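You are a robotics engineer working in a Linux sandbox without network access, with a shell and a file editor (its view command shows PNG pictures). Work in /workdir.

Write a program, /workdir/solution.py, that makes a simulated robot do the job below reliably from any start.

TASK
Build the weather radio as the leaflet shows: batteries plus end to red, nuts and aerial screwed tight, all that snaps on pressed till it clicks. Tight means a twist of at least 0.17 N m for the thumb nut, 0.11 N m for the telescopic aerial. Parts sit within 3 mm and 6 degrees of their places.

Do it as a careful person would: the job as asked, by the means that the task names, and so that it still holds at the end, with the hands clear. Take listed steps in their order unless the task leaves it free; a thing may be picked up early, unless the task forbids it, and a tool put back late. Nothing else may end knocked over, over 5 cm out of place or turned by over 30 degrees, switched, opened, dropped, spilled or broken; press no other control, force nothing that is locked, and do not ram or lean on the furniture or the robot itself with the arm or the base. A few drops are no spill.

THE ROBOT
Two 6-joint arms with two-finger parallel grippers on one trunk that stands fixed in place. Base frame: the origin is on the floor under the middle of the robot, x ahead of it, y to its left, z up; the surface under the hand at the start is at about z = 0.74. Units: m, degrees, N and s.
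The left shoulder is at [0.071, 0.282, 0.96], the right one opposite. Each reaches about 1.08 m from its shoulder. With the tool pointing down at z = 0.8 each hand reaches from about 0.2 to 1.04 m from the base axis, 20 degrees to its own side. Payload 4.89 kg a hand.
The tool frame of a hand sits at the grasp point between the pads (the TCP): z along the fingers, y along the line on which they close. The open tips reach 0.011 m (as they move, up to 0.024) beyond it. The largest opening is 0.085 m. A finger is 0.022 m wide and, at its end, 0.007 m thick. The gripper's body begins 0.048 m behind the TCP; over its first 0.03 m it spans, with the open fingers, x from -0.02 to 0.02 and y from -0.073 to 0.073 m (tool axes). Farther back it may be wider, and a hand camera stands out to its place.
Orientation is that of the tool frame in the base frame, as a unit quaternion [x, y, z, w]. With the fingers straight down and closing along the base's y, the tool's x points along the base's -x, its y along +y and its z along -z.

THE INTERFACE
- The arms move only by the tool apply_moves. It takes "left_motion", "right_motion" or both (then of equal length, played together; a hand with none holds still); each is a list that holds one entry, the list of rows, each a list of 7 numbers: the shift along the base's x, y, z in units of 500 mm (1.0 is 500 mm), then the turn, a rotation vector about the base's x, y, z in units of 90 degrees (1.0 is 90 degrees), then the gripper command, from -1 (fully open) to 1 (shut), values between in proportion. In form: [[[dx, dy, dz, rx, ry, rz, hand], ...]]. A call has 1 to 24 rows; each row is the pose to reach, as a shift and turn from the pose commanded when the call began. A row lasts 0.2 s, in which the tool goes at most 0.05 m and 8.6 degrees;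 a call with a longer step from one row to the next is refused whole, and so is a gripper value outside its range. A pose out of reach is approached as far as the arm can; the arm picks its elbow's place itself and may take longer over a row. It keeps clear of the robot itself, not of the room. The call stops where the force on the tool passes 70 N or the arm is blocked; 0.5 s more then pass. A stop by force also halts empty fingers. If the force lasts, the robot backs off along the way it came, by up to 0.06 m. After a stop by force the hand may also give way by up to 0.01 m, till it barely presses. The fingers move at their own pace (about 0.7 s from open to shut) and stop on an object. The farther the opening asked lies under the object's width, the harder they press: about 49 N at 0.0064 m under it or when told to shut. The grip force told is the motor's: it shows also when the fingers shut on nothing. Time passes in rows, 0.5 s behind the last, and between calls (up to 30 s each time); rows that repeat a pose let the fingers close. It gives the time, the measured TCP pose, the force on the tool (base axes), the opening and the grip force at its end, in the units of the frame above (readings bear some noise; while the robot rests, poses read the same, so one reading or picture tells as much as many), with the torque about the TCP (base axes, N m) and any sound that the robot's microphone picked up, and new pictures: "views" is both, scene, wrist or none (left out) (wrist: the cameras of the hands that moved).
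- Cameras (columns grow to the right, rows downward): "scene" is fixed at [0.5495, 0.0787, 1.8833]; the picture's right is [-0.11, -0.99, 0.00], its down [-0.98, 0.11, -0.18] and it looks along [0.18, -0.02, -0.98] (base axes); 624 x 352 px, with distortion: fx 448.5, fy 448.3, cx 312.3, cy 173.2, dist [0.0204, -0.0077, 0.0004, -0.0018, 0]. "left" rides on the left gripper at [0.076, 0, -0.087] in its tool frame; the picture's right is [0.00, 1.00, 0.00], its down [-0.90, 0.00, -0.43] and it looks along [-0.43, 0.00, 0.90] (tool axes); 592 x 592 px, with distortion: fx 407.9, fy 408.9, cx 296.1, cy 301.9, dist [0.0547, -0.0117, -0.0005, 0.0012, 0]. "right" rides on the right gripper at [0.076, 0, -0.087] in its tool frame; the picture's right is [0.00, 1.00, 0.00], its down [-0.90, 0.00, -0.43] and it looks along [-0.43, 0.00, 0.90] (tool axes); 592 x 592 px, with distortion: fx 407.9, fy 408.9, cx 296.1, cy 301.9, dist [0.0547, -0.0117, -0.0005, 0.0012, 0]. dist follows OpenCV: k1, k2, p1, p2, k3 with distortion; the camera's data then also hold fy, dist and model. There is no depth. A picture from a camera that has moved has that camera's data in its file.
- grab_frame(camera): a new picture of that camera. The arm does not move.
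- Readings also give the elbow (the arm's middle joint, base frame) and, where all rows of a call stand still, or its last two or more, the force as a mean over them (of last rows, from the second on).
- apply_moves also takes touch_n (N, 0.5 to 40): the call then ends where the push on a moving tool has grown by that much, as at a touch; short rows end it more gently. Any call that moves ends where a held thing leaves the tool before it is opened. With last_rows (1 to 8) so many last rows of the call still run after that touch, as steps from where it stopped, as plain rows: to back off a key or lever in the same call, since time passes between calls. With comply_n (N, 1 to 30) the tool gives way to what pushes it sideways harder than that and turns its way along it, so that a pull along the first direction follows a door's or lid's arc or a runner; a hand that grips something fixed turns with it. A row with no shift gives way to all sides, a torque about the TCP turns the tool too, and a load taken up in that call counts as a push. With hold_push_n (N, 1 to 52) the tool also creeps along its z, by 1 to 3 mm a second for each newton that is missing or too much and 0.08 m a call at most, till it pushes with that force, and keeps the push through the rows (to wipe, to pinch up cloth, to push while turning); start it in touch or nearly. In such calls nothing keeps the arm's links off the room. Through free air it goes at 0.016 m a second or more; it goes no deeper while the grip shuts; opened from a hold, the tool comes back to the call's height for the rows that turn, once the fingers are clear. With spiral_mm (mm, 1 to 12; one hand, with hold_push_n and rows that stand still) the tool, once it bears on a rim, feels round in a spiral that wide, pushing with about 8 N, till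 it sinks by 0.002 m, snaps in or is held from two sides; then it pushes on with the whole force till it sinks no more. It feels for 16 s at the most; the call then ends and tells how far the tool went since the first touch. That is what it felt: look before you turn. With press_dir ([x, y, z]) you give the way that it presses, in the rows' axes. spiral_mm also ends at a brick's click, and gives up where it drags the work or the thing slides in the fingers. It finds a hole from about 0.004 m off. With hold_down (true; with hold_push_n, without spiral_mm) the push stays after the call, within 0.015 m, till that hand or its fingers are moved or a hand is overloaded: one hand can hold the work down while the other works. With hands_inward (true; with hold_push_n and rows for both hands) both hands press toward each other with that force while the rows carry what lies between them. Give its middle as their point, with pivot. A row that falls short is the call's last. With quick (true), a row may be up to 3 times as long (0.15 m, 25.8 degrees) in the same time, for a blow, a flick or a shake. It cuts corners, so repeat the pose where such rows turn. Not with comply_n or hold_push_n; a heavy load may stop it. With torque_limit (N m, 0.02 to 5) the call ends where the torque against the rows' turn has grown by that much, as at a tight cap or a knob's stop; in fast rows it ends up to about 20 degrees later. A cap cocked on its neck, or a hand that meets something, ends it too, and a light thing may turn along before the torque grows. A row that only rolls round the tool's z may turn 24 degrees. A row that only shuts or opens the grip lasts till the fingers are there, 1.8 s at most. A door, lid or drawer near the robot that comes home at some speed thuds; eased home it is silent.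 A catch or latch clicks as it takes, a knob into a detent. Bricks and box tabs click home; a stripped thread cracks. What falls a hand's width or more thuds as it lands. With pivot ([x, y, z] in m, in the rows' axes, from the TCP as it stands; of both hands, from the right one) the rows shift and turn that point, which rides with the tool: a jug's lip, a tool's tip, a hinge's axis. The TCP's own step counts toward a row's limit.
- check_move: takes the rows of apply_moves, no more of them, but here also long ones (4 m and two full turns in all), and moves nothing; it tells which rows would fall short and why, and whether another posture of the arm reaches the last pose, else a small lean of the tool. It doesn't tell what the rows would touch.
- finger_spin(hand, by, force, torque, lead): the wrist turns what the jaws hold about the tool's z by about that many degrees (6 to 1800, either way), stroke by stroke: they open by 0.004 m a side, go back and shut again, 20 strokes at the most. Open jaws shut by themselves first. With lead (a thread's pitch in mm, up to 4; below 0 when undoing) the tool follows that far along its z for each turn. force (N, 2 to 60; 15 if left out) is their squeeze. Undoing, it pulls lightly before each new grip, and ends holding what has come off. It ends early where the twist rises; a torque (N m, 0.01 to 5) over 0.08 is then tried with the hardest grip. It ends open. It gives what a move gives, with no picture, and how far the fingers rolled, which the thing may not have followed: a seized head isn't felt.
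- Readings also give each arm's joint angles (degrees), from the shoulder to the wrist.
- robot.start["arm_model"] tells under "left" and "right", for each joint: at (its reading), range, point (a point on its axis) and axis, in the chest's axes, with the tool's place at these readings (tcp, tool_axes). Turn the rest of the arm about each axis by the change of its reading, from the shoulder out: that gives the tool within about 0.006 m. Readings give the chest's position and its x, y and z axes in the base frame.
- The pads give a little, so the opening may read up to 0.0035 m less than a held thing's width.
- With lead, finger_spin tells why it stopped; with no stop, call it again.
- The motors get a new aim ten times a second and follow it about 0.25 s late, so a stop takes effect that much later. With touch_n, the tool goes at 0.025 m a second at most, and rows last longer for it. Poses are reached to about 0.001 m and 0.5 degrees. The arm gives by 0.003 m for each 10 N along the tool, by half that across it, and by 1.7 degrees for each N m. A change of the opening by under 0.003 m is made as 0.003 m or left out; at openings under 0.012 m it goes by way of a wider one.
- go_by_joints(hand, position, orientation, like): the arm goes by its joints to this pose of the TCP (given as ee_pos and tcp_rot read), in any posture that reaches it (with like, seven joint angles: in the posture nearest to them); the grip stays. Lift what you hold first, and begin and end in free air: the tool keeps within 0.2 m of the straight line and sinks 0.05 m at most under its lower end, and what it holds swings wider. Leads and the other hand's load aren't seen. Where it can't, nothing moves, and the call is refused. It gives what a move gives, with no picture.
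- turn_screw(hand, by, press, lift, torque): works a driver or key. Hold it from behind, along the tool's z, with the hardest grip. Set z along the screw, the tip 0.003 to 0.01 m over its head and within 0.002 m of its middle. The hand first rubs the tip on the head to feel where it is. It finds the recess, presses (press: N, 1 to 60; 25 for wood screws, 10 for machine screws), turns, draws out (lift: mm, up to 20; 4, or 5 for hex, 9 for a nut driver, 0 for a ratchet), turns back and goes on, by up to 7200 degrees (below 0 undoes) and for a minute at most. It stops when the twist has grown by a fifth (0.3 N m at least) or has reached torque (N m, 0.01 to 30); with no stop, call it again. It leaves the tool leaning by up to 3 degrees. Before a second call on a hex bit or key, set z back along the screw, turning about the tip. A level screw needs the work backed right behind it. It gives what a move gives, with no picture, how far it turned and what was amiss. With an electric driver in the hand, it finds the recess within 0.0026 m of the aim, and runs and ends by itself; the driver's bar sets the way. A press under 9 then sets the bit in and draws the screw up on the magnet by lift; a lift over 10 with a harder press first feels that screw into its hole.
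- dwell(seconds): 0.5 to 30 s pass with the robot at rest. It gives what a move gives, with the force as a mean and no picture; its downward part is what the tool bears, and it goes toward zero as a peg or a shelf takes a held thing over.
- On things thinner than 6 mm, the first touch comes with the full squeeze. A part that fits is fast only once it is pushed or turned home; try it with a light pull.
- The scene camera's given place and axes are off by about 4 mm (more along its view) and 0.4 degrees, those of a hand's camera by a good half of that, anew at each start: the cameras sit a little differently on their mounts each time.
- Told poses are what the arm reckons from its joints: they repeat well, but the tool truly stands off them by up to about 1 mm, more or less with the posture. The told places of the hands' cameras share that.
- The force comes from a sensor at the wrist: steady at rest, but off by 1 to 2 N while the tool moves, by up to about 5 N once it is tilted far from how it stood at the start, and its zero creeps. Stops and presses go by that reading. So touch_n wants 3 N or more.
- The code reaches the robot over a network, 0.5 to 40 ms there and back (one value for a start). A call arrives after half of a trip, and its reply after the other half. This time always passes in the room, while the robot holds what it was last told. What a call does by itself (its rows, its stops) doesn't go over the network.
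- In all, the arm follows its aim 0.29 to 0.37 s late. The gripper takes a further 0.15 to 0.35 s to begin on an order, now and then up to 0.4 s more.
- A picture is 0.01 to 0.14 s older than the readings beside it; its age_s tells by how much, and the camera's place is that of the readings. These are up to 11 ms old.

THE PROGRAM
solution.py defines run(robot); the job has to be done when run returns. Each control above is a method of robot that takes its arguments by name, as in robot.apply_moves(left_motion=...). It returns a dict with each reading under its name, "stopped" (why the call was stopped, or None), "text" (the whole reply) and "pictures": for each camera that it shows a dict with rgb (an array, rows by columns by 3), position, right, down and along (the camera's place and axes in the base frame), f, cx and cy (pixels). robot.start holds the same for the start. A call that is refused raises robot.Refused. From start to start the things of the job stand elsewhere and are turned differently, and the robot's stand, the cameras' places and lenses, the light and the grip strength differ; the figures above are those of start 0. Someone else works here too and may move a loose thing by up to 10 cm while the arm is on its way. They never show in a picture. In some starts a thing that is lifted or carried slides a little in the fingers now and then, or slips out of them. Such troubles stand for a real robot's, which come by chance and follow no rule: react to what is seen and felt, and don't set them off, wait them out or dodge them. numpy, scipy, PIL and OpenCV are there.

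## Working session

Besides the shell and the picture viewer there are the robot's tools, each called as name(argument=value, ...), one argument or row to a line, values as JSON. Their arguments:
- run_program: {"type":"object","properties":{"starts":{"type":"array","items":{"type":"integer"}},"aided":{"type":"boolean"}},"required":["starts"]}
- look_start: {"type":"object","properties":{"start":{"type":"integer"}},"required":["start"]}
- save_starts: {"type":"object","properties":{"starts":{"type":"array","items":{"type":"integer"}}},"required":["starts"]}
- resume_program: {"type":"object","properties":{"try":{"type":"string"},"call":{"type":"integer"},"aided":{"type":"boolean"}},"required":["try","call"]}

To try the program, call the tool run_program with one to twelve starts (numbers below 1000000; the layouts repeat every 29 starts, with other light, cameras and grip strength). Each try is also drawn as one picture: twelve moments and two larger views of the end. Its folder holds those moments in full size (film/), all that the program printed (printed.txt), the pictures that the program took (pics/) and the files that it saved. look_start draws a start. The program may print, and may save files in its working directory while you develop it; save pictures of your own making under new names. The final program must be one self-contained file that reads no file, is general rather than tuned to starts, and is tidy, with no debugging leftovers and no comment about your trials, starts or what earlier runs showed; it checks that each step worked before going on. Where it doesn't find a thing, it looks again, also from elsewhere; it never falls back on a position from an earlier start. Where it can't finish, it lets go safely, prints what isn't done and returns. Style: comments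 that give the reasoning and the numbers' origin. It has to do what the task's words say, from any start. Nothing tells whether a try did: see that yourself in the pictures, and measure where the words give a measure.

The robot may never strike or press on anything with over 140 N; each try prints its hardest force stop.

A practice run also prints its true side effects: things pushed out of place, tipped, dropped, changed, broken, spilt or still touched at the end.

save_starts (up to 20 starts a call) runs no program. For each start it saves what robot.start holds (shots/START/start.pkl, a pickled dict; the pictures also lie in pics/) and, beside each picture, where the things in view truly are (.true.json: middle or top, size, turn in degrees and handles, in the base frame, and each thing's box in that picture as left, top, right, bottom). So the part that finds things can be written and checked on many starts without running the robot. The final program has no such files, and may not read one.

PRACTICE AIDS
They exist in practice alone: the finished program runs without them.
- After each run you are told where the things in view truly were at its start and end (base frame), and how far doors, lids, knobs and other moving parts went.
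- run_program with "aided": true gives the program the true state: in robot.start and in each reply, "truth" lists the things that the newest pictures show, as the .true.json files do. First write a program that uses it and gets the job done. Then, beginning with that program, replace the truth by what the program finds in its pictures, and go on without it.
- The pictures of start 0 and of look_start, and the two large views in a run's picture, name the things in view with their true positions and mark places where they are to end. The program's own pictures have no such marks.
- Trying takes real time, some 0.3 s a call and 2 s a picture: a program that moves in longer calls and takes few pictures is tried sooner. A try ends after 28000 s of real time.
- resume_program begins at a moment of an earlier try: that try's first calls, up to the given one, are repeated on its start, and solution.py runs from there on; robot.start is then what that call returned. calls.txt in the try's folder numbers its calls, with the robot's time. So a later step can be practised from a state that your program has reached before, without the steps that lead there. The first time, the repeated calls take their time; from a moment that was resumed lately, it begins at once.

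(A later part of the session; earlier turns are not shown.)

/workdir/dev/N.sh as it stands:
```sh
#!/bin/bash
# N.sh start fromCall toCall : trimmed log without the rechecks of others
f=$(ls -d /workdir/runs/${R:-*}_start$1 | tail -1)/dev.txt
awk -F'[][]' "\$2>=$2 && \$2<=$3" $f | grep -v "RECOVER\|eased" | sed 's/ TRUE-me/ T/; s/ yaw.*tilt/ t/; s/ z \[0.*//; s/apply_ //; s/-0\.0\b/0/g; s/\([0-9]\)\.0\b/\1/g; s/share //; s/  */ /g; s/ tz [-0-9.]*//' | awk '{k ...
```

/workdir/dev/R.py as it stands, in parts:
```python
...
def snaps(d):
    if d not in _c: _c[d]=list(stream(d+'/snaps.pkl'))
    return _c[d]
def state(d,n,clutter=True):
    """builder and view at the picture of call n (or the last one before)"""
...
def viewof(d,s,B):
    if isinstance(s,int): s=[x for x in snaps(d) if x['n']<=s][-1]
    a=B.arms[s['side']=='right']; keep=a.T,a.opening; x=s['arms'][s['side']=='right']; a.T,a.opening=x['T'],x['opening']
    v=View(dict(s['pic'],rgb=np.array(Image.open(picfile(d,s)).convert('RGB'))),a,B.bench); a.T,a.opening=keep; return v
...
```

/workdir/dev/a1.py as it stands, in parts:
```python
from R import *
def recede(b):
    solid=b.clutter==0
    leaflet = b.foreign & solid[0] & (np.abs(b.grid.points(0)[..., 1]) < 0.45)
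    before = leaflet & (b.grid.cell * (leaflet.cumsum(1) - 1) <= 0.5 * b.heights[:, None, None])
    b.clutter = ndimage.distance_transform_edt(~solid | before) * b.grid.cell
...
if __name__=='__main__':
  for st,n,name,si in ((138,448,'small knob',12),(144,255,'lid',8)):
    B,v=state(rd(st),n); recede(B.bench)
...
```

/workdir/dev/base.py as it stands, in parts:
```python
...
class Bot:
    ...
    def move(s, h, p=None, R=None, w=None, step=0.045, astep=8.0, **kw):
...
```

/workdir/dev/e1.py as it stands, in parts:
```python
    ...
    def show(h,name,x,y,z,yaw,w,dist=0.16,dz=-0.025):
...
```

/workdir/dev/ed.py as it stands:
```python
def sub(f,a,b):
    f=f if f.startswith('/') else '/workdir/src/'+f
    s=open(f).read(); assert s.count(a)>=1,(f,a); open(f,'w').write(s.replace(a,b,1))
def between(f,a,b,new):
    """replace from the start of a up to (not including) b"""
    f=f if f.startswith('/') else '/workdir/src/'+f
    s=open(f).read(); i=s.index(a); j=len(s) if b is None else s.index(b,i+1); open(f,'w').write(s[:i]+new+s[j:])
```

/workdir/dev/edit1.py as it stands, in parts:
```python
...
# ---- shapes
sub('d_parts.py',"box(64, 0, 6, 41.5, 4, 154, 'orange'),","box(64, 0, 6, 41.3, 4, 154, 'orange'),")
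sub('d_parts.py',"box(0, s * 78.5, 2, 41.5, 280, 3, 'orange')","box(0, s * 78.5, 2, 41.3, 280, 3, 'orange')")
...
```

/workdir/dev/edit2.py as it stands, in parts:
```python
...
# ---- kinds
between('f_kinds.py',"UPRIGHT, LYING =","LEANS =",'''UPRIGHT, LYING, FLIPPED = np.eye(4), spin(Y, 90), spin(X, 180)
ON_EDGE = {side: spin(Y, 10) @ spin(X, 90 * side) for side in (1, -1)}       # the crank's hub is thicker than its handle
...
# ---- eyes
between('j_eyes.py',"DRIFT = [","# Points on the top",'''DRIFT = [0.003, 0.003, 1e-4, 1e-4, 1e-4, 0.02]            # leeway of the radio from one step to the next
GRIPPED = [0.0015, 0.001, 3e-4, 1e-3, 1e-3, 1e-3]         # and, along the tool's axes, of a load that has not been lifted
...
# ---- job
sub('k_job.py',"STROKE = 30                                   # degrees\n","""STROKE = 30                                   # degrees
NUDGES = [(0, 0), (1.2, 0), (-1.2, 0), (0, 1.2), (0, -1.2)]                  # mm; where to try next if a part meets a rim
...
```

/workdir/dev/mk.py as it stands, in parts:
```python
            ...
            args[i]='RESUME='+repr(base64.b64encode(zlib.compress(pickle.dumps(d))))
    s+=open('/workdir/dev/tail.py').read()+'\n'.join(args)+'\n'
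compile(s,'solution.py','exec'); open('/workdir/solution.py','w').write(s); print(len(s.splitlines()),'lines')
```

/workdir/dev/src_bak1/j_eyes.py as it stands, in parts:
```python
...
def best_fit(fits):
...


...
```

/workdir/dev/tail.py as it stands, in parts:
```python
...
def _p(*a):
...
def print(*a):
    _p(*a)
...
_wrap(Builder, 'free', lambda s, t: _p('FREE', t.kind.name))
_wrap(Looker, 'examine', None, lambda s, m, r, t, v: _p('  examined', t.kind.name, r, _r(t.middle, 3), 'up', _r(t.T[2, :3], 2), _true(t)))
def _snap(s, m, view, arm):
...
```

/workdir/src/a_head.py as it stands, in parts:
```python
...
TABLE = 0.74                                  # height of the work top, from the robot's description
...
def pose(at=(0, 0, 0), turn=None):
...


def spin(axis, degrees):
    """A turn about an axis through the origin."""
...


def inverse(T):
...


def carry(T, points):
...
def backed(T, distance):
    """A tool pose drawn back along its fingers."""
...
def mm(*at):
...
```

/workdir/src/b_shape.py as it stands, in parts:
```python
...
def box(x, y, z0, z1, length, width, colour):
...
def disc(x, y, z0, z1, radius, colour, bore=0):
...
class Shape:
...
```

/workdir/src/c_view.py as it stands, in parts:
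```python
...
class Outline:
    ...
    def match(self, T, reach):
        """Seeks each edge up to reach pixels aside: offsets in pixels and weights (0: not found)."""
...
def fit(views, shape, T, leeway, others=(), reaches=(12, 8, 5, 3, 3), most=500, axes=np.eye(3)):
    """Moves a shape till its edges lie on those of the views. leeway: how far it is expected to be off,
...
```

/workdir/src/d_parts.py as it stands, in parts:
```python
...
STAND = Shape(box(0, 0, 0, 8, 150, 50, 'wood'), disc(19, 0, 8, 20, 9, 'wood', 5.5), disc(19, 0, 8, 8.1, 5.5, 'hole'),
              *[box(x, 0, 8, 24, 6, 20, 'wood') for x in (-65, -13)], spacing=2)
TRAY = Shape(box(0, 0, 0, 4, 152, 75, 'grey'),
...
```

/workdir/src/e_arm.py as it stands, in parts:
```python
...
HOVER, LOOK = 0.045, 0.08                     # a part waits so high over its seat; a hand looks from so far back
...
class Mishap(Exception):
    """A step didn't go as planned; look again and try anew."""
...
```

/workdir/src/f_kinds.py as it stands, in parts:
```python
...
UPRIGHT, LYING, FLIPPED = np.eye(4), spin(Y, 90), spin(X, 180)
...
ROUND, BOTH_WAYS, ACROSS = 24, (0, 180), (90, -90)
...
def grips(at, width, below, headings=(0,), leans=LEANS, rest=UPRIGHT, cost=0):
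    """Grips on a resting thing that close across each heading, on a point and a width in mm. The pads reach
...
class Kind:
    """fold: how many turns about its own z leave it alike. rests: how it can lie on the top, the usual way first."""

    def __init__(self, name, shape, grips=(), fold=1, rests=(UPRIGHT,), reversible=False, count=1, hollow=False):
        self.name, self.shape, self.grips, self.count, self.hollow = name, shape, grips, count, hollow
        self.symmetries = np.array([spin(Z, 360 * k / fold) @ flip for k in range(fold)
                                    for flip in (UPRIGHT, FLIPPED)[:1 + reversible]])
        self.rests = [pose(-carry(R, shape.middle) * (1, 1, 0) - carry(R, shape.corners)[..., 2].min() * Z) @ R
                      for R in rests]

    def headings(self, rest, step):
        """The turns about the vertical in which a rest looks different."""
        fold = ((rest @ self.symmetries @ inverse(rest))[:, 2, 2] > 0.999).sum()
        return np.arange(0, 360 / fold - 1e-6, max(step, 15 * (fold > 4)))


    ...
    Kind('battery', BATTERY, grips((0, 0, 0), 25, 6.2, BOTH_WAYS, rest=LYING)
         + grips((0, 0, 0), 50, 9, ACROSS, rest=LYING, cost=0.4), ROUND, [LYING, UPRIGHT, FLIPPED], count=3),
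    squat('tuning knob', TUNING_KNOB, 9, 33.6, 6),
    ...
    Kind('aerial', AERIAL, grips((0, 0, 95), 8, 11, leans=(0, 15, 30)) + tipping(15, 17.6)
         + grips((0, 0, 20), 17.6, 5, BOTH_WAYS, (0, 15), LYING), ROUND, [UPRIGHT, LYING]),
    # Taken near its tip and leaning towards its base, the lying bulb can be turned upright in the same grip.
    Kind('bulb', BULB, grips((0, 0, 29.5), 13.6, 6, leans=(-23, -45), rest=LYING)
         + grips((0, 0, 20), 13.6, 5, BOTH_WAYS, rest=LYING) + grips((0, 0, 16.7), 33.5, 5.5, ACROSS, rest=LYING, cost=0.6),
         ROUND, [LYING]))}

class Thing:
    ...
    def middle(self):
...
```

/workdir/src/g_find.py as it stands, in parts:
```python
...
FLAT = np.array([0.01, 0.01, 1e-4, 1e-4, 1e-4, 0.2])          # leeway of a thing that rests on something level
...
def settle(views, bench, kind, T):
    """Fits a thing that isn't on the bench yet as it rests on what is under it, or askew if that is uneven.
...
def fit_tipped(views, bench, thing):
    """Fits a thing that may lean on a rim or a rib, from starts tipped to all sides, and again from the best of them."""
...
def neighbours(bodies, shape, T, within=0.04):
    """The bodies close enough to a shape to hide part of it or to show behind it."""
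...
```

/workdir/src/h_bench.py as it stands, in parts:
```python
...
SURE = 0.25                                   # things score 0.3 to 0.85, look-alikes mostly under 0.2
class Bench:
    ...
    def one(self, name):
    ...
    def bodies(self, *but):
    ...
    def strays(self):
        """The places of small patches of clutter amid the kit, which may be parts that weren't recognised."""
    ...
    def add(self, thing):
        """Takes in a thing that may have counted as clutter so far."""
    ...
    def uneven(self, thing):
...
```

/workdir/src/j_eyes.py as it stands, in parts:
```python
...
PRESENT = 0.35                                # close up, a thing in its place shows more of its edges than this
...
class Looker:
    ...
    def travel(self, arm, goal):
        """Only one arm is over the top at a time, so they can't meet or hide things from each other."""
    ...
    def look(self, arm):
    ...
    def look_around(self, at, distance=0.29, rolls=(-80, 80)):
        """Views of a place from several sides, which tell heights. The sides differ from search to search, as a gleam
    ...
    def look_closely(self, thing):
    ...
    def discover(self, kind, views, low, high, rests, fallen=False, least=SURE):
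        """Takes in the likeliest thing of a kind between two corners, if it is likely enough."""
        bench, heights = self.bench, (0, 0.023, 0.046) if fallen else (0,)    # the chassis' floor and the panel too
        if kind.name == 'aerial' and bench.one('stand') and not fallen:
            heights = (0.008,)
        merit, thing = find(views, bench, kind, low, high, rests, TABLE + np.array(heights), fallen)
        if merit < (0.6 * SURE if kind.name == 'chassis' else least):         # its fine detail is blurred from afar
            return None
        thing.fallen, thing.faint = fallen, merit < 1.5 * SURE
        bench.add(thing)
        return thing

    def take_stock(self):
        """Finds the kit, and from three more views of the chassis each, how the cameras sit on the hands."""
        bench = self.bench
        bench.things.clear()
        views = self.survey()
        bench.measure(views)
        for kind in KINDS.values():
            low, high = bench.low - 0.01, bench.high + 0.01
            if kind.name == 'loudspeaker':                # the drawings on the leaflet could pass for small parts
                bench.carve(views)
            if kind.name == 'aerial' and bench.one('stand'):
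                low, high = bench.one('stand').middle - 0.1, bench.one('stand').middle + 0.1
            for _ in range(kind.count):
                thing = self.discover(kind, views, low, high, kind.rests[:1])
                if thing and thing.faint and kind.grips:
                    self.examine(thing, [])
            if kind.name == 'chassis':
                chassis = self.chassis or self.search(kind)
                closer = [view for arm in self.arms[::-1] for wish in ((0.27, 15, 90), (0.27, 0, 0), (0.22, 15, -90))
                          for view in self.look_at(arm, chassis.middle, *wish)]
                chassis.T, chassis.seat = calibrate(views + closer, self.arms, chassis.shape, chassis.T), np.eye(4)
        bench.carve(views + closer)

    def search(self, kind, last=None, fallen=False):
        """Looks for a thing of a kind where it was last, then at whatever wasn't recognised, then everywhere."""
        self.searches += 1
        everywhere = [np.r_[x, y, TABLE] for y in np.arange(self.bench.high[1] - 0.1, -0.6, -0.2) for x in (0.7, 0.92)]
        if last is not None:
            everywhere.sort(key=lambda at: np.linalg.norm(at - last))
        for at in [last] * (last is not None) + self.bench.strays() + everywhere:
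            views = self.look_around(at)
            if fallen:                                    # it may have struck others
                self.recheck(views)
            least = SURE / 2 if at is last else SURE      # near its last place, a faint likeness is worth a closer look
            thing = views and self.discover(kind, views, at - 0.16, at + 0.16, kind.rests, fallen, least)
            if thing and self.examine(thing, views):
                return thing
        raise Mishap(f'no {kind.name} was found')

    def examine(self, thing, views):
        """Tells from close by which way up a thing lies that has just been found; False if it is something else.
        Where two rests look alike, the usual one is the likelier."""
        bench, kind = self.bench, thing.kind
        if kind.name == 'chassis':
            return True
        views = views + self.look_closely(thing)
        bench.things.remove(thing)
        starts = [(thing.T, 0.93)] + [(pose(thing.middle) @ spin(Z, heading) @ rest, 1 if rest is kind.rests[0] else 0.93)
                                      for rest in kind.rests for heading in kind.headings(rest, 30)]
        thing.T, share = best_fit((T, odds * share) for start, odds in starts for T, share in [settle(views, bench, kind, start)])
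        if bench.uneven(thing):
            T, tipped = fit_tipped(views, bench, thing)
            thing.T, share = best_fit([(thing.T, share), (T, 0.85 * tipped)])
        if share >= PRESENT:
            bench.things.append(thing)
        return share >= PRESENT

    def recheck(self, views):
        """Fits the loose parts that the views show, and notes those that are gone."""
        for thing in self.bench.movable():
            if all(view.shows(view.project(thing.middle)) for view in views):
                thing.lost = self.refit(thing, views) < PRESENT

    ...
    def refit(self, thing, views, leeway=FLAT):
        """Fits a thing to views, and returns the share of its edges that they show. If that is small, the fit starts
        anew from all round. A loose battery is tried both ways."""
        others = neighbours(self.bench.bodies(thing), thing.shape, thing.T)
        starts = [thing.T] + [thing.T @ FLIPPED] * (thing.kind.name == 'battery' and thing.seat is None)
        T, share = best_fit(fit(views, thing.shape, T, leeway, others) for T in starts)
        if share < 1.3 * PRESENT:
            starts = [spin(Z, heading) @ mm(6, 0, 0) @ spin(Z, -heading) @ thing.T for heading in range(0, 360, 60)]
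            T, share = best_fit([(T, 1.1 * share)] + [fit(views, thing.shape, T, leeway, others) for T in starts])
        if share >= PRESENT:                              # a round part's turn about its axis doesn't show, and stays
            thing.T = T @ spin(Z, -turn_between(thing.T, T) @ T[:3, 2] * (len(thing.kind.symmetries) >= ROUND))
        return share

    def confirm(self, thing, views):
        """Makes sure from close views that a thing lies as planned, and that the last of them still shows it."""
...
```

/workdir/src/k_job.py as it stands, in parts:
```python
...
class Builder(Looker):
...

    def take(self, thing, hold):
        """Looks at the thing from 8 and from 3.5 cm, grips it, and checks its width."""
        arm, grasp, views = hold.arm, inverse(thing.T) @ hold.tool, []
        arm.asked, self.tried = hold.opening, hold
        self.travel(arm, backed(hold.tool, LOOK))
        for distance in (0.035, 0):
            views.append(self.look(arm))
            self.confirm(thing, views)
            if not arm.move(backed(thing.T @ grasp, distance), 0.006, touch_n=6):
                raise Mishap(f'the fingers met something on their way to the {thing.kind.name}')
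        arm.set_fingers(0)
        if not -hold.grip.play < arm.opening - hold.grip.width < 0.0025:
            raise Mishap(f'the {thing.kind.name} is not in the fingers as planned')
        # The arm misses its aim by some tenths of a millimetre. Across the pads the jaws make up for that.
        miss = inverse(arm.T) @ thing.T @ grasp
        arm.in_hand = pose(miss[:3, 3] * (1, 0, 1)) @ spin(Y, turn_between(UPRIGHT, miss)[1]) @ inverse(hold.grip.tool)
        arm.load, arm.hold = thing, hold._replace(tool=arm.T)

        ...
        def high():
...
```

View /workdir/dev/m.png

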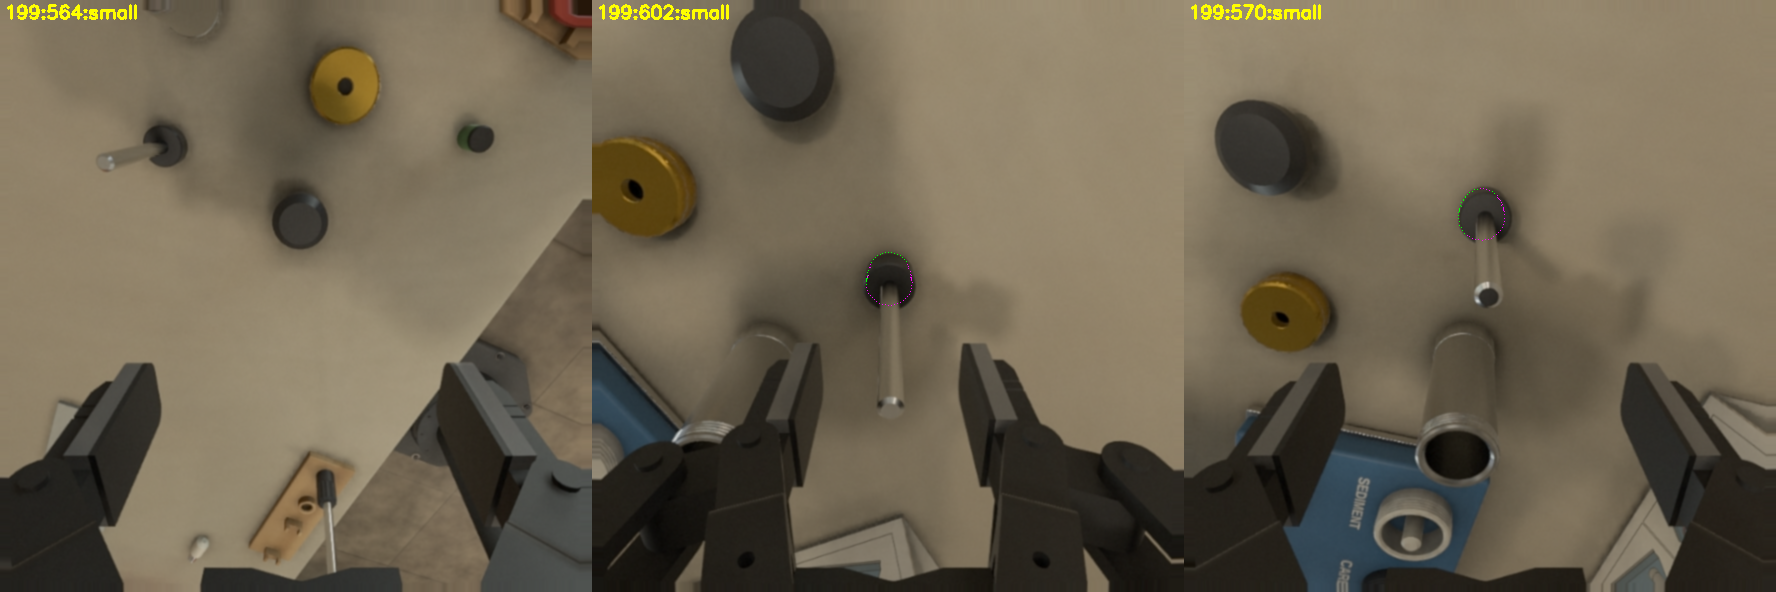

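```bash
cd /workdir/dev; grep -n "bulb" /workdir/runs/034_start198/dev.txt | grep "SABOT\|examined\|find\|Trouble" | cut -c1-170 | head -20; ./N.sh 199 780 860 | head -40
```

```text
22:[33]   find bulb 0.50 [0.756 -0.317 0.747][-1.0 0.0 -0.0]
612:[870]   SABOTAGE hover bulb
613:[872] Trouble: the bulb was dropped on purpose.
617:[876]   find bulb 0.29 [0.742 -0.017 0.793][-1.0 0.0 0.0]
618:[882]   examined bulb True [0.741 -0.02 0.787] up [-0.89 0.23 0.4] 
624:[888] Trouble: the fingers met something on their way to the bulb.
630:[894] Trouble: no hand can bring the bulb to its place.
636:[898] Trouble: no hand can bring the bulb to its place.
642:[902] Trouble: no hand can bring the bulb to its place.
648:[906] Trouble: no hand can bring the bulb to its place.
654:[910] Trouble: no hand can bring the bulb to its place.
660:[914] Trouble: no hand can bring the bulb to its place.
666:[918] Trouble: no hand can bring the bulb to its place.
672:[922] Trouble: no hand can bring the bulb to its place.
678:[926] Trouble: no hand can bring the bulb to its place.
684:[930] Trouble: no hand can bring the bulb to its place.
[781] refit chassis 1 0.71 [0 -0.2 0][0 0 0.1] 
[781] inspect cap 0.76 [0.3 -0.5 -0.1][-1.1 0.1 -0.1] 
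[781] approach cap l lean 0 w 0 open 0 cost 0 at [0.823 0.037 0.845]
[783] refit chassis 1 0.73 [0.3 0.2 0][0 0 -0.1] 
[785] l {'touch_': 4} at [822.7 37 836.7] F [-1.7 0.1 0.8] w 0 | touch
[785] top high -0.2 z 836.7
[786] l {'hold_p': 15} at [823 36.5 836.4] F [-5.4 1.7 16.1] w 0 | 
[787] l {'hold_p': 25} at [822.9 36.6 835.5] F [-8 2.9 24.7] w 0 | heard: snap
[791] STEP 17 aerial cpu 103 t 1778
[791] take aerial r lean 0 w 8 open 30 cost 0 at [0.629 -0.263 0.857]
[794] refit aerial 1 0.69 [-0.2 -0.1 0][0 0 0] T [1 0 0] t 0
[796] refit aerial 2 0.69 [0.1 0.2 0][0 0 0] T [1 0 0] t 0
[798] gripped 8.1 F [-0.5 0.1 -0.3]
[799] sight 0.76 [-0.3 -0.3 0][0 0 0] T [1 0 0] t 0
[801] SABOTAGE tilt aerial
[803] Trouble: the aerial was dropped on purpose.
[803] SEARCH aerial
[807] find aerial 0.53 [0.659 -0.235 0.753][-0.99 0 -0.12] T [0 1 -1] t 97
[813] examined aerial True [0.659 -0.235 0.753] up [-0.99 0.01 -0.13] T [0 1 -1] t 97
[813] take aerial r lean 48 w 18 open 40 cost 3.8 at [0.625 -0.242 0.776]
[815] refit aerial 1 0.72 [0.5 0.1 -0.8][0 0.6 0.5] T [-1 1 -1] t 97
[817] refit aerial 2 0.72 [0 0.7 -0.8][0 0.7 0.4] T [-1 0 0] t 97
[818] r {'touch_': 6} at [639 -244.4 787.3] F [-0.1 -1 2.7] w 0.0397 | touch
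[818] Trouble: the fingers met something on their way to the aerial.
[820] FREE aerial
[824] refit aerial 2 0.60 [-0.5 -1.2 0][-0.2 0 -1.1] T [1 0 0] t 97
[824] Trouble: no hand can bring the aerial to its place.
[828] refit aerial 2 0.62 [0.3 -0.1 0][0 0 0] T [1 0 0] t 97
[832] refit aerial 2 0.62 [0 0 0][0 0 0] T [1 0 0] t 97
[836] refit aerial 2 0.59 [0 0.1 0][0 0 -0.1] T [1 0 0] t 97
[840] refit aerial 2 0.61 [-0.2 -0.1 0][0 0 0] T [1 0 0] t 97
[844] refit aerial 2 0.61 [0.1 -0.2 0][0 0 -0.1] T [1 0 0] t 97
[848] refit aerial 2 0.62 [0.2 0.2 0][0 0 0.2] T [1 0 0] t 97
[852] refit aerial 2 0.60 [-0.1 -0.1 0][0 0 0] T [1 0 0] t 97
[856] refit aerial 2 0.63 [-0.1 0.1 0][0 0 -0.1] T [1 0 0] t 97
[860] refit aerial 2 0.63 [0 -0.1 0][0 0 0.1] T [1 0 0] t 97
```

```bash
cd /workdir/dev; OPENBLAS_NUM_THREADS=1 python R.py 199:817:aerial,stand 199:824:aerial,stand 198:880:bulb 198:882:bulb 198:885:bulb 198:894:bulb
```

```text
(no output)
```

View /workdir/dev/m.png

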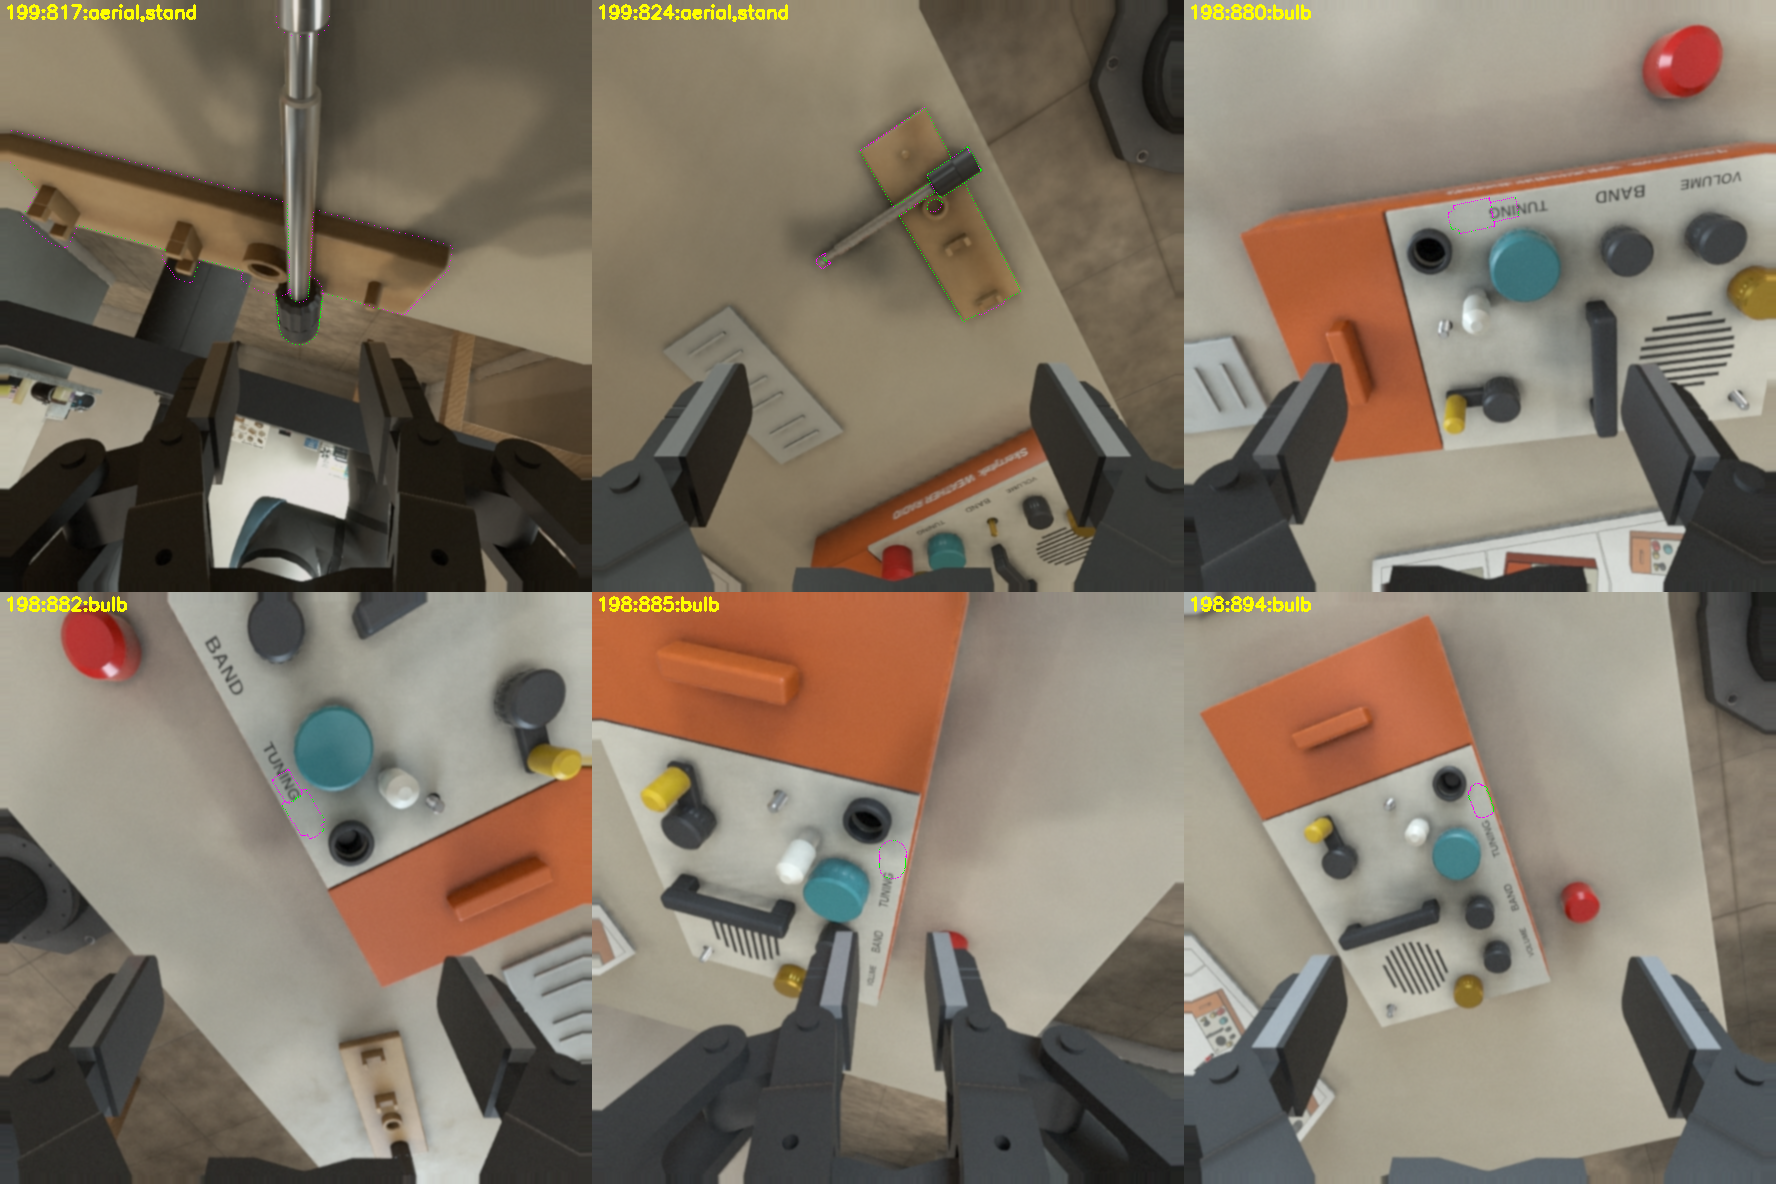

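```bash
cd /workdir/dev; cat > e.py <<'E'
from ed import *
between('d_parts.py','BULB =','CAP =',"""BULB = Shape(disc(0, 0, 0, 11.6, 4.6, 'chrome'), disc(0, 0, 11.6, 29.3, 6.8, 'glass'),
             disc(0, 0, 29.3, 31, 5.2, 'glass'), disc(0, 0, 31, 32.7, 3.4, 'glass'), spacing=1)
""")
sub('d_parts.py',"              *[box(x, 0, 8, 24, 6, 20, 'wood')","              disc(56, 0, 8, 22, 2.5, 'wood'), *[box(x, 0, 8, 24, 6, 20, 'wood')")
E
python e.py; cat > b2.py <<'E'
from R import *
import re
for d in sorted(glob.glob('/workdir/runs/034_*')):
    out=[]
    for l in open(d+'/dev.txt'):
        m=re.match(r'\[(\d+)\]\s+examined (.*) True \[(.*?)\]',l)
        if not m: continue
        n=int(m[1]); N=[s['n'] for s in snaps(d)]; i=max(k for k,x in enumerate(N) if x<=n)
        if i+1>=len(N): continue
        B,_=state(d,N[i+1],False); at=np.array(m[3].split(),float)
        ts=[t for t in B.bench.things if t.kind.name==m[2]]
        if not ts: continue
        t=min(ts,key=lambda t:np.linalg.norm(t.middle-at))
        V=[viewof(d,x,B) for x in N[i-4:i+1]]; near=neighbours(B.bench.bodies(t),t.shape,t.T)
        s=fit(V,t.shape,t.T,FLAT/3,near,(5,3),200)[1]
        tr=re.search(r'TRUE-me \[(.*?)\]',l); e=np.linalg.norm(np.array(tr[1].split(),float)) if tr else -1
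        out.append(f"{n}:{m[2].split()[-1]} {s:.2f} e{e:.0f} z{(t.middle[2]-.74)*1000:.0f}")
    print(d[-3:],'; '.join(out))
E
OPENBLAS_NUM_THREADS=1 python b2.py
```

```text
172 20:chassis 0.28 e4 z29; 119:chassis 0.77 e1 z29; 236:battery 0.71 e1 z13; 494:knob 0.80 e1 z55; 761:cap 0.89 e-1 z13
173 85:dynamo 0.85 e2 z30; 120:dynamo 0.58 e1 z20; 144:dynamo 0.75 e1 z27; 165:dynamo 0.71 e1 z27; 262:rod 0.89 e0 z8; 305:battery 0.71 e1 z13; 407:battery 0.77 e1 z13; 456:battery 0.67 e1 z13; 521:lid 0.91 e0 z12; 647:knob 0.86 e0 z8; 775:knob 0.70 e0 z8; 822:knob 0.79 e1 z11; 846:knob 0.78 e0 z11; 869:knob 0.78 e0 z11; 1061:bulb 0.54 e-1 z7; 1087:bulb 0.57 e-1 z7
175 20:chassis 0.52 e2 z28; 73:knob 0.84 e0 z8; 84:battery 0.61 e1 z13; 106:knob 0.84 e0 z8; 146:battery 0.57 e-1 z25; 305:loudspeaker 0.44 e-1 z25; 353:loudspeaker 0.62 e-1 z31; 650:nut 0.69 e-1 z56; 660:knob 0.77 e-1 z8; 721:nut 0.70 e-1 z8; 742:nut 0.59 e-1 z12; 765:nut 0.65 e-1 z8
176 20:chassis 0.81 e1 z29; 73:bulb 0.82 e-1 z7; 95:knob 0.84 e1 z8; 149:dynamo 0.78 e0 z26; 160:loudspeaker 0.59 e1 z16; 205:loudspeaker 0.61 e0 z16; 276:rod 0.60 e1 z14
195 20:chassis 0.50 e1 z29; 103:board 0.80 e1 z34; 217:battery 0.71 e0 z13; 261:panel 0.84 e1 z14; 302:lid 0.90 e0 z12; 361:nut 0.84 e0 z8; 423:nut 0.87 e0 z8; 628:bulb 0.63 e-1 z7
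198 20:chassis 0.60 e2 z28; 57:dynamo 0.60 e1 z27; 93:loudspeaker 0.43 e1 z16; 202:battery 0.48 e1 z25; 310:panel 0.69 e1 z73; 331:panel 0.71 e1 z73; 352:panel 0.70 e1 z73; 447:nut 0.66 e2 z12; 603:nut 0.59 e-1 z51; 661:nut 0.84 e-1 z53; 810:crank 0.80 e-1 z9; 882:bulb 0.47 e-1 z47; 952:cap 0.81 e-1 z13
199 61:dynamo 0.78 e1 z27; 84:dynamo 0.81 e1 z27; 242:battery 0.67 e1 z13; 264:battery 0.62 e1 z13; 312:battery 0.74 e1 z13; 403:lid 0.94 e1 z12; 570:knob 0.43 e703 z8; 813:aerial 0.65 e1 z13
200 20:chassis 0.72 e0 z29; 146:battery 0.65 e1 z34; 280:lid 0.92 e0 z12; 337:nut 0.91 e0 z8; 502:knob 0.81 e0 z11; 526:knob 0.77 e1 z11; 763:cap 0.86 e-1 z13; 845:aerial 0.60 e0 z75
```

```bash
cd /workdir/dev; cat > b3.py <<'E'
from R import *
import re
for d in sorted(glob.glob('/workdir/runs/034_*')):
    N=[s['n'] for s in snaps(d)]
    for l in open(d+'/dev.txt'):
        m=re.match(r'\[(\d+)\]\s+take bulb (. lean \d+ w \d+)',l)
        if not m: continue
        n=int(m[1]); ns=[x for x in N if x>n][:2]
        B,_=state(d,ns[0],False); t=B.bench.one('bulb'); near=neighbours(B.bench.bodies(t),t.shape,t.T)
        V=[viewof(d,x,B) for x in ns]; o=[]
        for vs in (V[:1],V[1:],V):
            T,s=fit(vs,t.shape,t.T,FLAT,near); T2,s2=fit(vs,t.shape,t.T@mm(0,0,41)@FLIPPED,FLAT,near)
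            o.append(f"{s:.2f}/{s2:.2f} ax {(carry(T,t.shape.middle)-t.middle)@t.T[:3,2]*1000:.1f}")
        print(d[-3:],n,m[2],' | '.join(o))
E
OPENBLAS_NUM_THREADS=1 python b3.py; grep -h "take bulb" /workdir/runs/02[67]*/dev.txt | awk '{print $6,$8}' | sort | uniq -c
```

```text
172 671 r lean 45 w 14 0.87/0.62 ax 0.7 | 0.95/0.66 ax 0.8 | 0.89/0.64 ax 0.8
173 1033 r lean 23 w 14 0.59/0.55 ax -4.6 | 0.73/0.55 ax -0.3 | 0.76/0.56 ax -0.3
173 1061 l lean 45 w 14 0.72/0.75 ax -0.5 | 0.61/0.64 ax 0.6 | 0.59/0.68 ax 1.4
173 1087 l lean 45 w 14 0.64/0.56 ax -0.6 | 0.64/0.53 ax 1.1 | 0.58/0.53 ax 0.6
175 1122 r lean 0 w 14 0.90/0.57 ax 0.2 | 0.95/0.55 ax 0.4 | 0.91/0.56 ax 0.3
175 1139 r lean 45 w 14 0.50/0.59 ax 1.2 | 0.29/0.31 ax -1.9 | 0.51/0.59 ax 1.8
176 49 r lean 0 w 14 0.84/0.57 ax -0.0 | 0.82/0.56 ax -0.1 | 0.84/0.57 ax -0.1
195 607 r lean 23 w 14 0.88/0.63 ax -0.7 | 0.49/0.61 ax -3.7 | 0.86/0.61 ax -0.4
195 628 r lean 0 w 34 0.76/0.47 ax 0.1 | 0.81/0.45 ax 0.3 | 0.76/0.46 ax 0.2
195 644 r lean 45 w 14 0.77/0.62 ax 1.1 | 0.92/0.63 ax -0.4 | 0.84/0.62 ax -0.1
198 857 r lean 23 w 14 0.67/0.53 ax -6.1 | 0.76/0.46 ax -1.9 | 0.76/0.50 ax -1.7
198 882 r lean 25 w 14 0.50/0.38 ax 3.7 | 0.47/0.33 ax 3.6 | 0.48/0.35 ax 3.8
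199 731 r lean 45 w 14 0.81/0.59 ax -1.4 | 0.82/0.60 ax -1.1 | 0.79/0.60 ax -1.3
200 714 r lean 45 w 14 0.38/0.51 ax 0.3 | 0.40/0.43 ax -3.4 | 0.40/0.48 ax -2.9
      3 0 14
      4 23 14
      1 34 14
     15 45 14
```

```bash
cd /workdir/dev; cat > e.py <<'E'
from ed import *
# kinds
sub('f_kinds.py','''    """fold: how many turns about its own z leave it alike. rests: how it can lie on the top, the usual way first."""

    def __init__(self, name, shape, grips=(), fold=1, rests=(UPRIGHT,), reversible=False, count=1, hollow=False):
        self.name, self.shape, self.grips, self.count, self.hollow = name, shape, grips, count, hollow
''','''    """fold: how many turns about its own z leave it alike. rests: how it can lie on the top, the usual way first.
    twins: poses in its own frame in which it looks much the same, without being so."""

    def __init__(self, name, shape, grips=(), fold=1, rests=(UPRIGHT,), twins=(), reversible=False, count=1,
                 hollow=False):
        self.name, self.shape, self.grips, self.twins, self.count, self.hollow = name, shape, grips, twins, count, hollow
''')
sub('f_kinds.py',"ROUND, [LYING, UPRIGHT, FLIPPED], count=3)","ROUND, [LYING, UPRIGHT, FLIPPED], [FLIPPED], count=3)")
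sub('f_kinds.py',"""         + grips((0, 0, 20), 17.6, 5, BOTH_WAYS, (0, 15), LYING), ROUND, [UPRIGHT, LYING]),""",
"""         + grips((0, 0, 20), 17.6, 5, BOTH_WAYS, (0, 15), LYING)
         + [grip for z in (50, 75) for grip in grips((0, 0, z), 8, 3.5, BOTH_WAYS, (0, 15), LYING, z / 100)],
         ROUND, [UPRIGHT, LYING]),""")
sub('f_kinds.py',"""ACROSS, rest=LYING, cost=0.6),
         ROUND, [LYING]))}""","""ACROSS, rest=LYING, cost=0.6)
         + grips((0, 0, 27), 13.6, 5, leans=(0, 15, 30), cost=0.3), ROUND, [LYING, UPRIGHT], [mm(0, 0, 41) @ FLIPPED]))}""")
# eyes
sub('j_eyes.py',"DRIFT = ","CERTAIN = 0.5                                 # and a look-alike less than this\nDRIFT = ")
sub('j_eyes.py',"""        bench.add(thing)
        return thing
""","""        bench.things.append(thing)
        return thing
""")
sub('j_eyes.py',"""                if thing and thing.faint and kind.grips:
                    self.examine(thing, [])
""","""                if thing and thing.faint and kind.grips and not self.examine(thing, []) >= PRESENT:
                    bench.things.remove(thing)
""")
between('j_eyes.py','    def search(','    def recheck(','''    def candidates(self, kind, last, fallen):
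        """What may be a thing of a kind, with the share of its edges seen from close by: where it was last, then at
        whatever wasn't recognised, then everywhere. Near its last place, even faint likenesses are worth that look."""
        everywhere = [np.r_[x, y, TABLE] for y in np.arange(self.bench.high[1] - 0.1, -0.6, -0.2) for x in (0.7, 0.92)]
        if last is not None:
            everywhere.sort(key=lambda at: np.linalg.norm(at - last))
        for at in [last] * (last is not None) + self.bench.strays() + everywhere:
            views = self.look_around(at)
            if fallen:                                    # it may have struck others
                self.recheck(views)
            for least in [SURE / 2] * 3 if at is last else [SURE]:
                thing = views and self.discover(kind, views, at - 0.16, at + 0.16, kind.rests, fallen, least)
                if not thing:
                    break
                yield thing, self.examine(thing, views)

    def search(self, kind, last=None, fallen=False):
        """Takes in the first candidate that is certain, or else the best one; far from the last place they count less.
        Meanwhile those examined stay on the bench, so that each is found only once."""
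        self.searches += 1
        known, finds = list(self.bench.things), [(None, PRESENT)]
        try:
            for thing, share in self.candidates(kind, last, fallen):
                finds.append((thing, share - (0 if last is None else 0.2 * np.linalg.norm(thing.middle - last))))
                if finds[-1][1] > CERTAIN:
                    break
        finally:
            self.bench.things = known
        thing, _ = best_fit(finds)
        if not thing:
            raise Mishap(f'no {kind.name} was found')
        thing.lost = False
        self.bench.add(thing)
        return thing

    def examine(self, thing, views):
        """Tells from close by which way up a thing lies that has just been found, and returns the share of its edges
        that show. Where two rests look alike, the usual one is the likelier."""
        bench, kind = self.bench, thing.kind
        if kind.name == 'chassis':
            return 1.0
        views = views + self.look_closely(thing)
        bench.things.remove(thing)
        starts = [(thing.T, 0.93)] + [(pose(thing.middle) @ spin(Z, heading) @ rest, 1 if rest is kind.rests[0] else 0.93)
                                      for rest in kind.rests for heading in kind.headings(rest, 30)]
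        T, share = best_fit((T, odds * share) for start, odds in starts for T, share in [settle(views, bench, kind, start)])
        thing.T, share = best_fit([(T, share)] + [settle(views, bench, kind, T @ twin) for twin in kind.twins])
        if bench.uneven(thing):
            T, tipped = fit_tipped(views, bench, thing)
            thing.T, share = best_fit([(thing.T, share), (T, 0.85 * tipped)])
        bench.things.append(thing)
        return share

''')
sub('j_eyes.py',"""        anew from all round. A loose battery is tried both ways.\"\"\"""","""        anew from all round.\"\"\"""")
sub('j_eyes.py',"[thing.T @ FLIPPED] * (thing.kind.name == 'battery' and thing.seat is None)","[thing.T @ twin for twin in thing.kind.twins if thing.seat is None]")
# job
between('k_job.py','    def take(',"            if not arm.move(backed(thing.T @ grasp",'''    def take(self, thing, hold):
        """Looks at the thing from 8 and from 3.5 cm, grips it, and checks its width. The bulb's glass is hard to
        make out from aslant, so that is looked at from above instead."""
        arm, grasp, views, glass = hold.arm, inverse(thing.T) @ hold.tool, [], thing.kind.name == 'bulb'
        if glass:
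            self.confirm(thing, self.look_around(thing.middle, 0.2))
        arm.asked, self.tried = hold.opening, hold
        self.travel(arm, backed(thing.T @ grasp, LOOK))
        for distance in (0.035, 0):
            if not glass:
                views.append(self.look(arm))
                self.confirm(thing, views)
''')
sub('/workdir/dev/tail.py',"_p('  examined', t.kind.name, r,","_p('  examined', t.kind.name, f'{r:.2f}',")
E
python e.py; grep -n "bench.things\b" ../src/*.py | grep -n " = " ; sed -n '/def relocate_radio/,/radio_in_doubt = False/p' ../src/j_eyes.py
```

```text
1:../src/g_find.py:107:    allowed = bench.allowed(*bench.things * fallen)
5:../src/j_eyes.py:151:        known, finds = list(self.bench.things), [(None, PRESENT)]
6:../src/j_eyes.py:158:            self.bench.things = known
13:../src/j_eyes.py:238:            bench.things = [thing for thing in bench.things if thing not in radio]
15:../src/j_eyes.py:244:                bench.things = radio + bench.things
    def relocate_radio(self):
        """Makes sure of the radio's place with empty hands, and seeks it if it has been moved."""
        bench, chassis = self.bench, self.chassis
        if self.refit(chassis, self.look_around(chassis.middle), DRIFT) < PRESENT:
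            radio = bench.radio()
            bench.things = [thing for thing in bench.things if thing not in radio]
            try:
                found = self.search(chassis.kind, chassis.middle)
                bench.things.remove(found)
                chassis.T = found.T
            finally:
                bench.things = radio + bench.things
        bench.place_radio(chassis.T)
        self.radio_in_doubt = False
```

```bash
cd /workdir/dev; OPENBLAS_NUM_THREADS=1 python R.py 176:280:ferr,dyn,loud 176:276:ferr; cat a5.py
```

```text
from a1 import *
def topmap(B,extra=(),f='/workdir/dev/m.png',pts=()):
    b=B.bench; sc=1000
    im=np.full((700,1400,3),255,np.uint8)
    def px(p): p=np.asarray(p); return np.int32(np.stack([(0.65-p[...,1])*sc,(1.2-p[...,0])*sc],-1))
    P=b.grid.points(TABLE)
    for m,c in ((~b.on_top,(200,200,200)),(b.foreign,(200,220,255)),(b.clutter[0]==0,(80,80,200))):
        for p in px(P[m]): cv2.rectangle(im,tuple(p-4),tuple(p+3),c,-1)
    for t in b.things:
        for cs in carry(t.T,t.shape.corners): cv2.polylines(im,[cv2.convexHull(px(cs))],True,(0,0,0),1)
        cv2.putText(im,t.kind.name,tuple(px(t.middle)),0,.4,(255,0,0))
    for s,T in extra: cv2.polylines(im,[cv2.convexHull(px(carry(T,s.corners).reshape(-1,3)))],True,(0,160,0),1)
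    for p in pts: cv2.circle(im,tuple(px(p[:3])),int(p[3]*sc) if len(p)>3 else 3,(0,0,255),1)
    cv2.imwrite(f,im)
if __name__=='__main__':
    B,v=state(rd(172),91); b=B.bench
    for a in B.arms: a.load=None
    way,bl=plan_chassis(b,B.arms,STEPS); print([t.kind.name for t in bl])
    t=b.one('crank'); print(t.T.round(3))
    sp=b.spots(t,way[-1][:3,3],[(B.chassis.shape,T) for T in way]); print(len(sp))
    for a in B.arms:
        print(a.side,[round(best_hold(b,a,t,t.T,g).cost,1) for g in t.kind.grips])
    topmap(B,[(B.chassis.shape,way[-1])]+[(t.shape,T) for T in sp[::7]])
```

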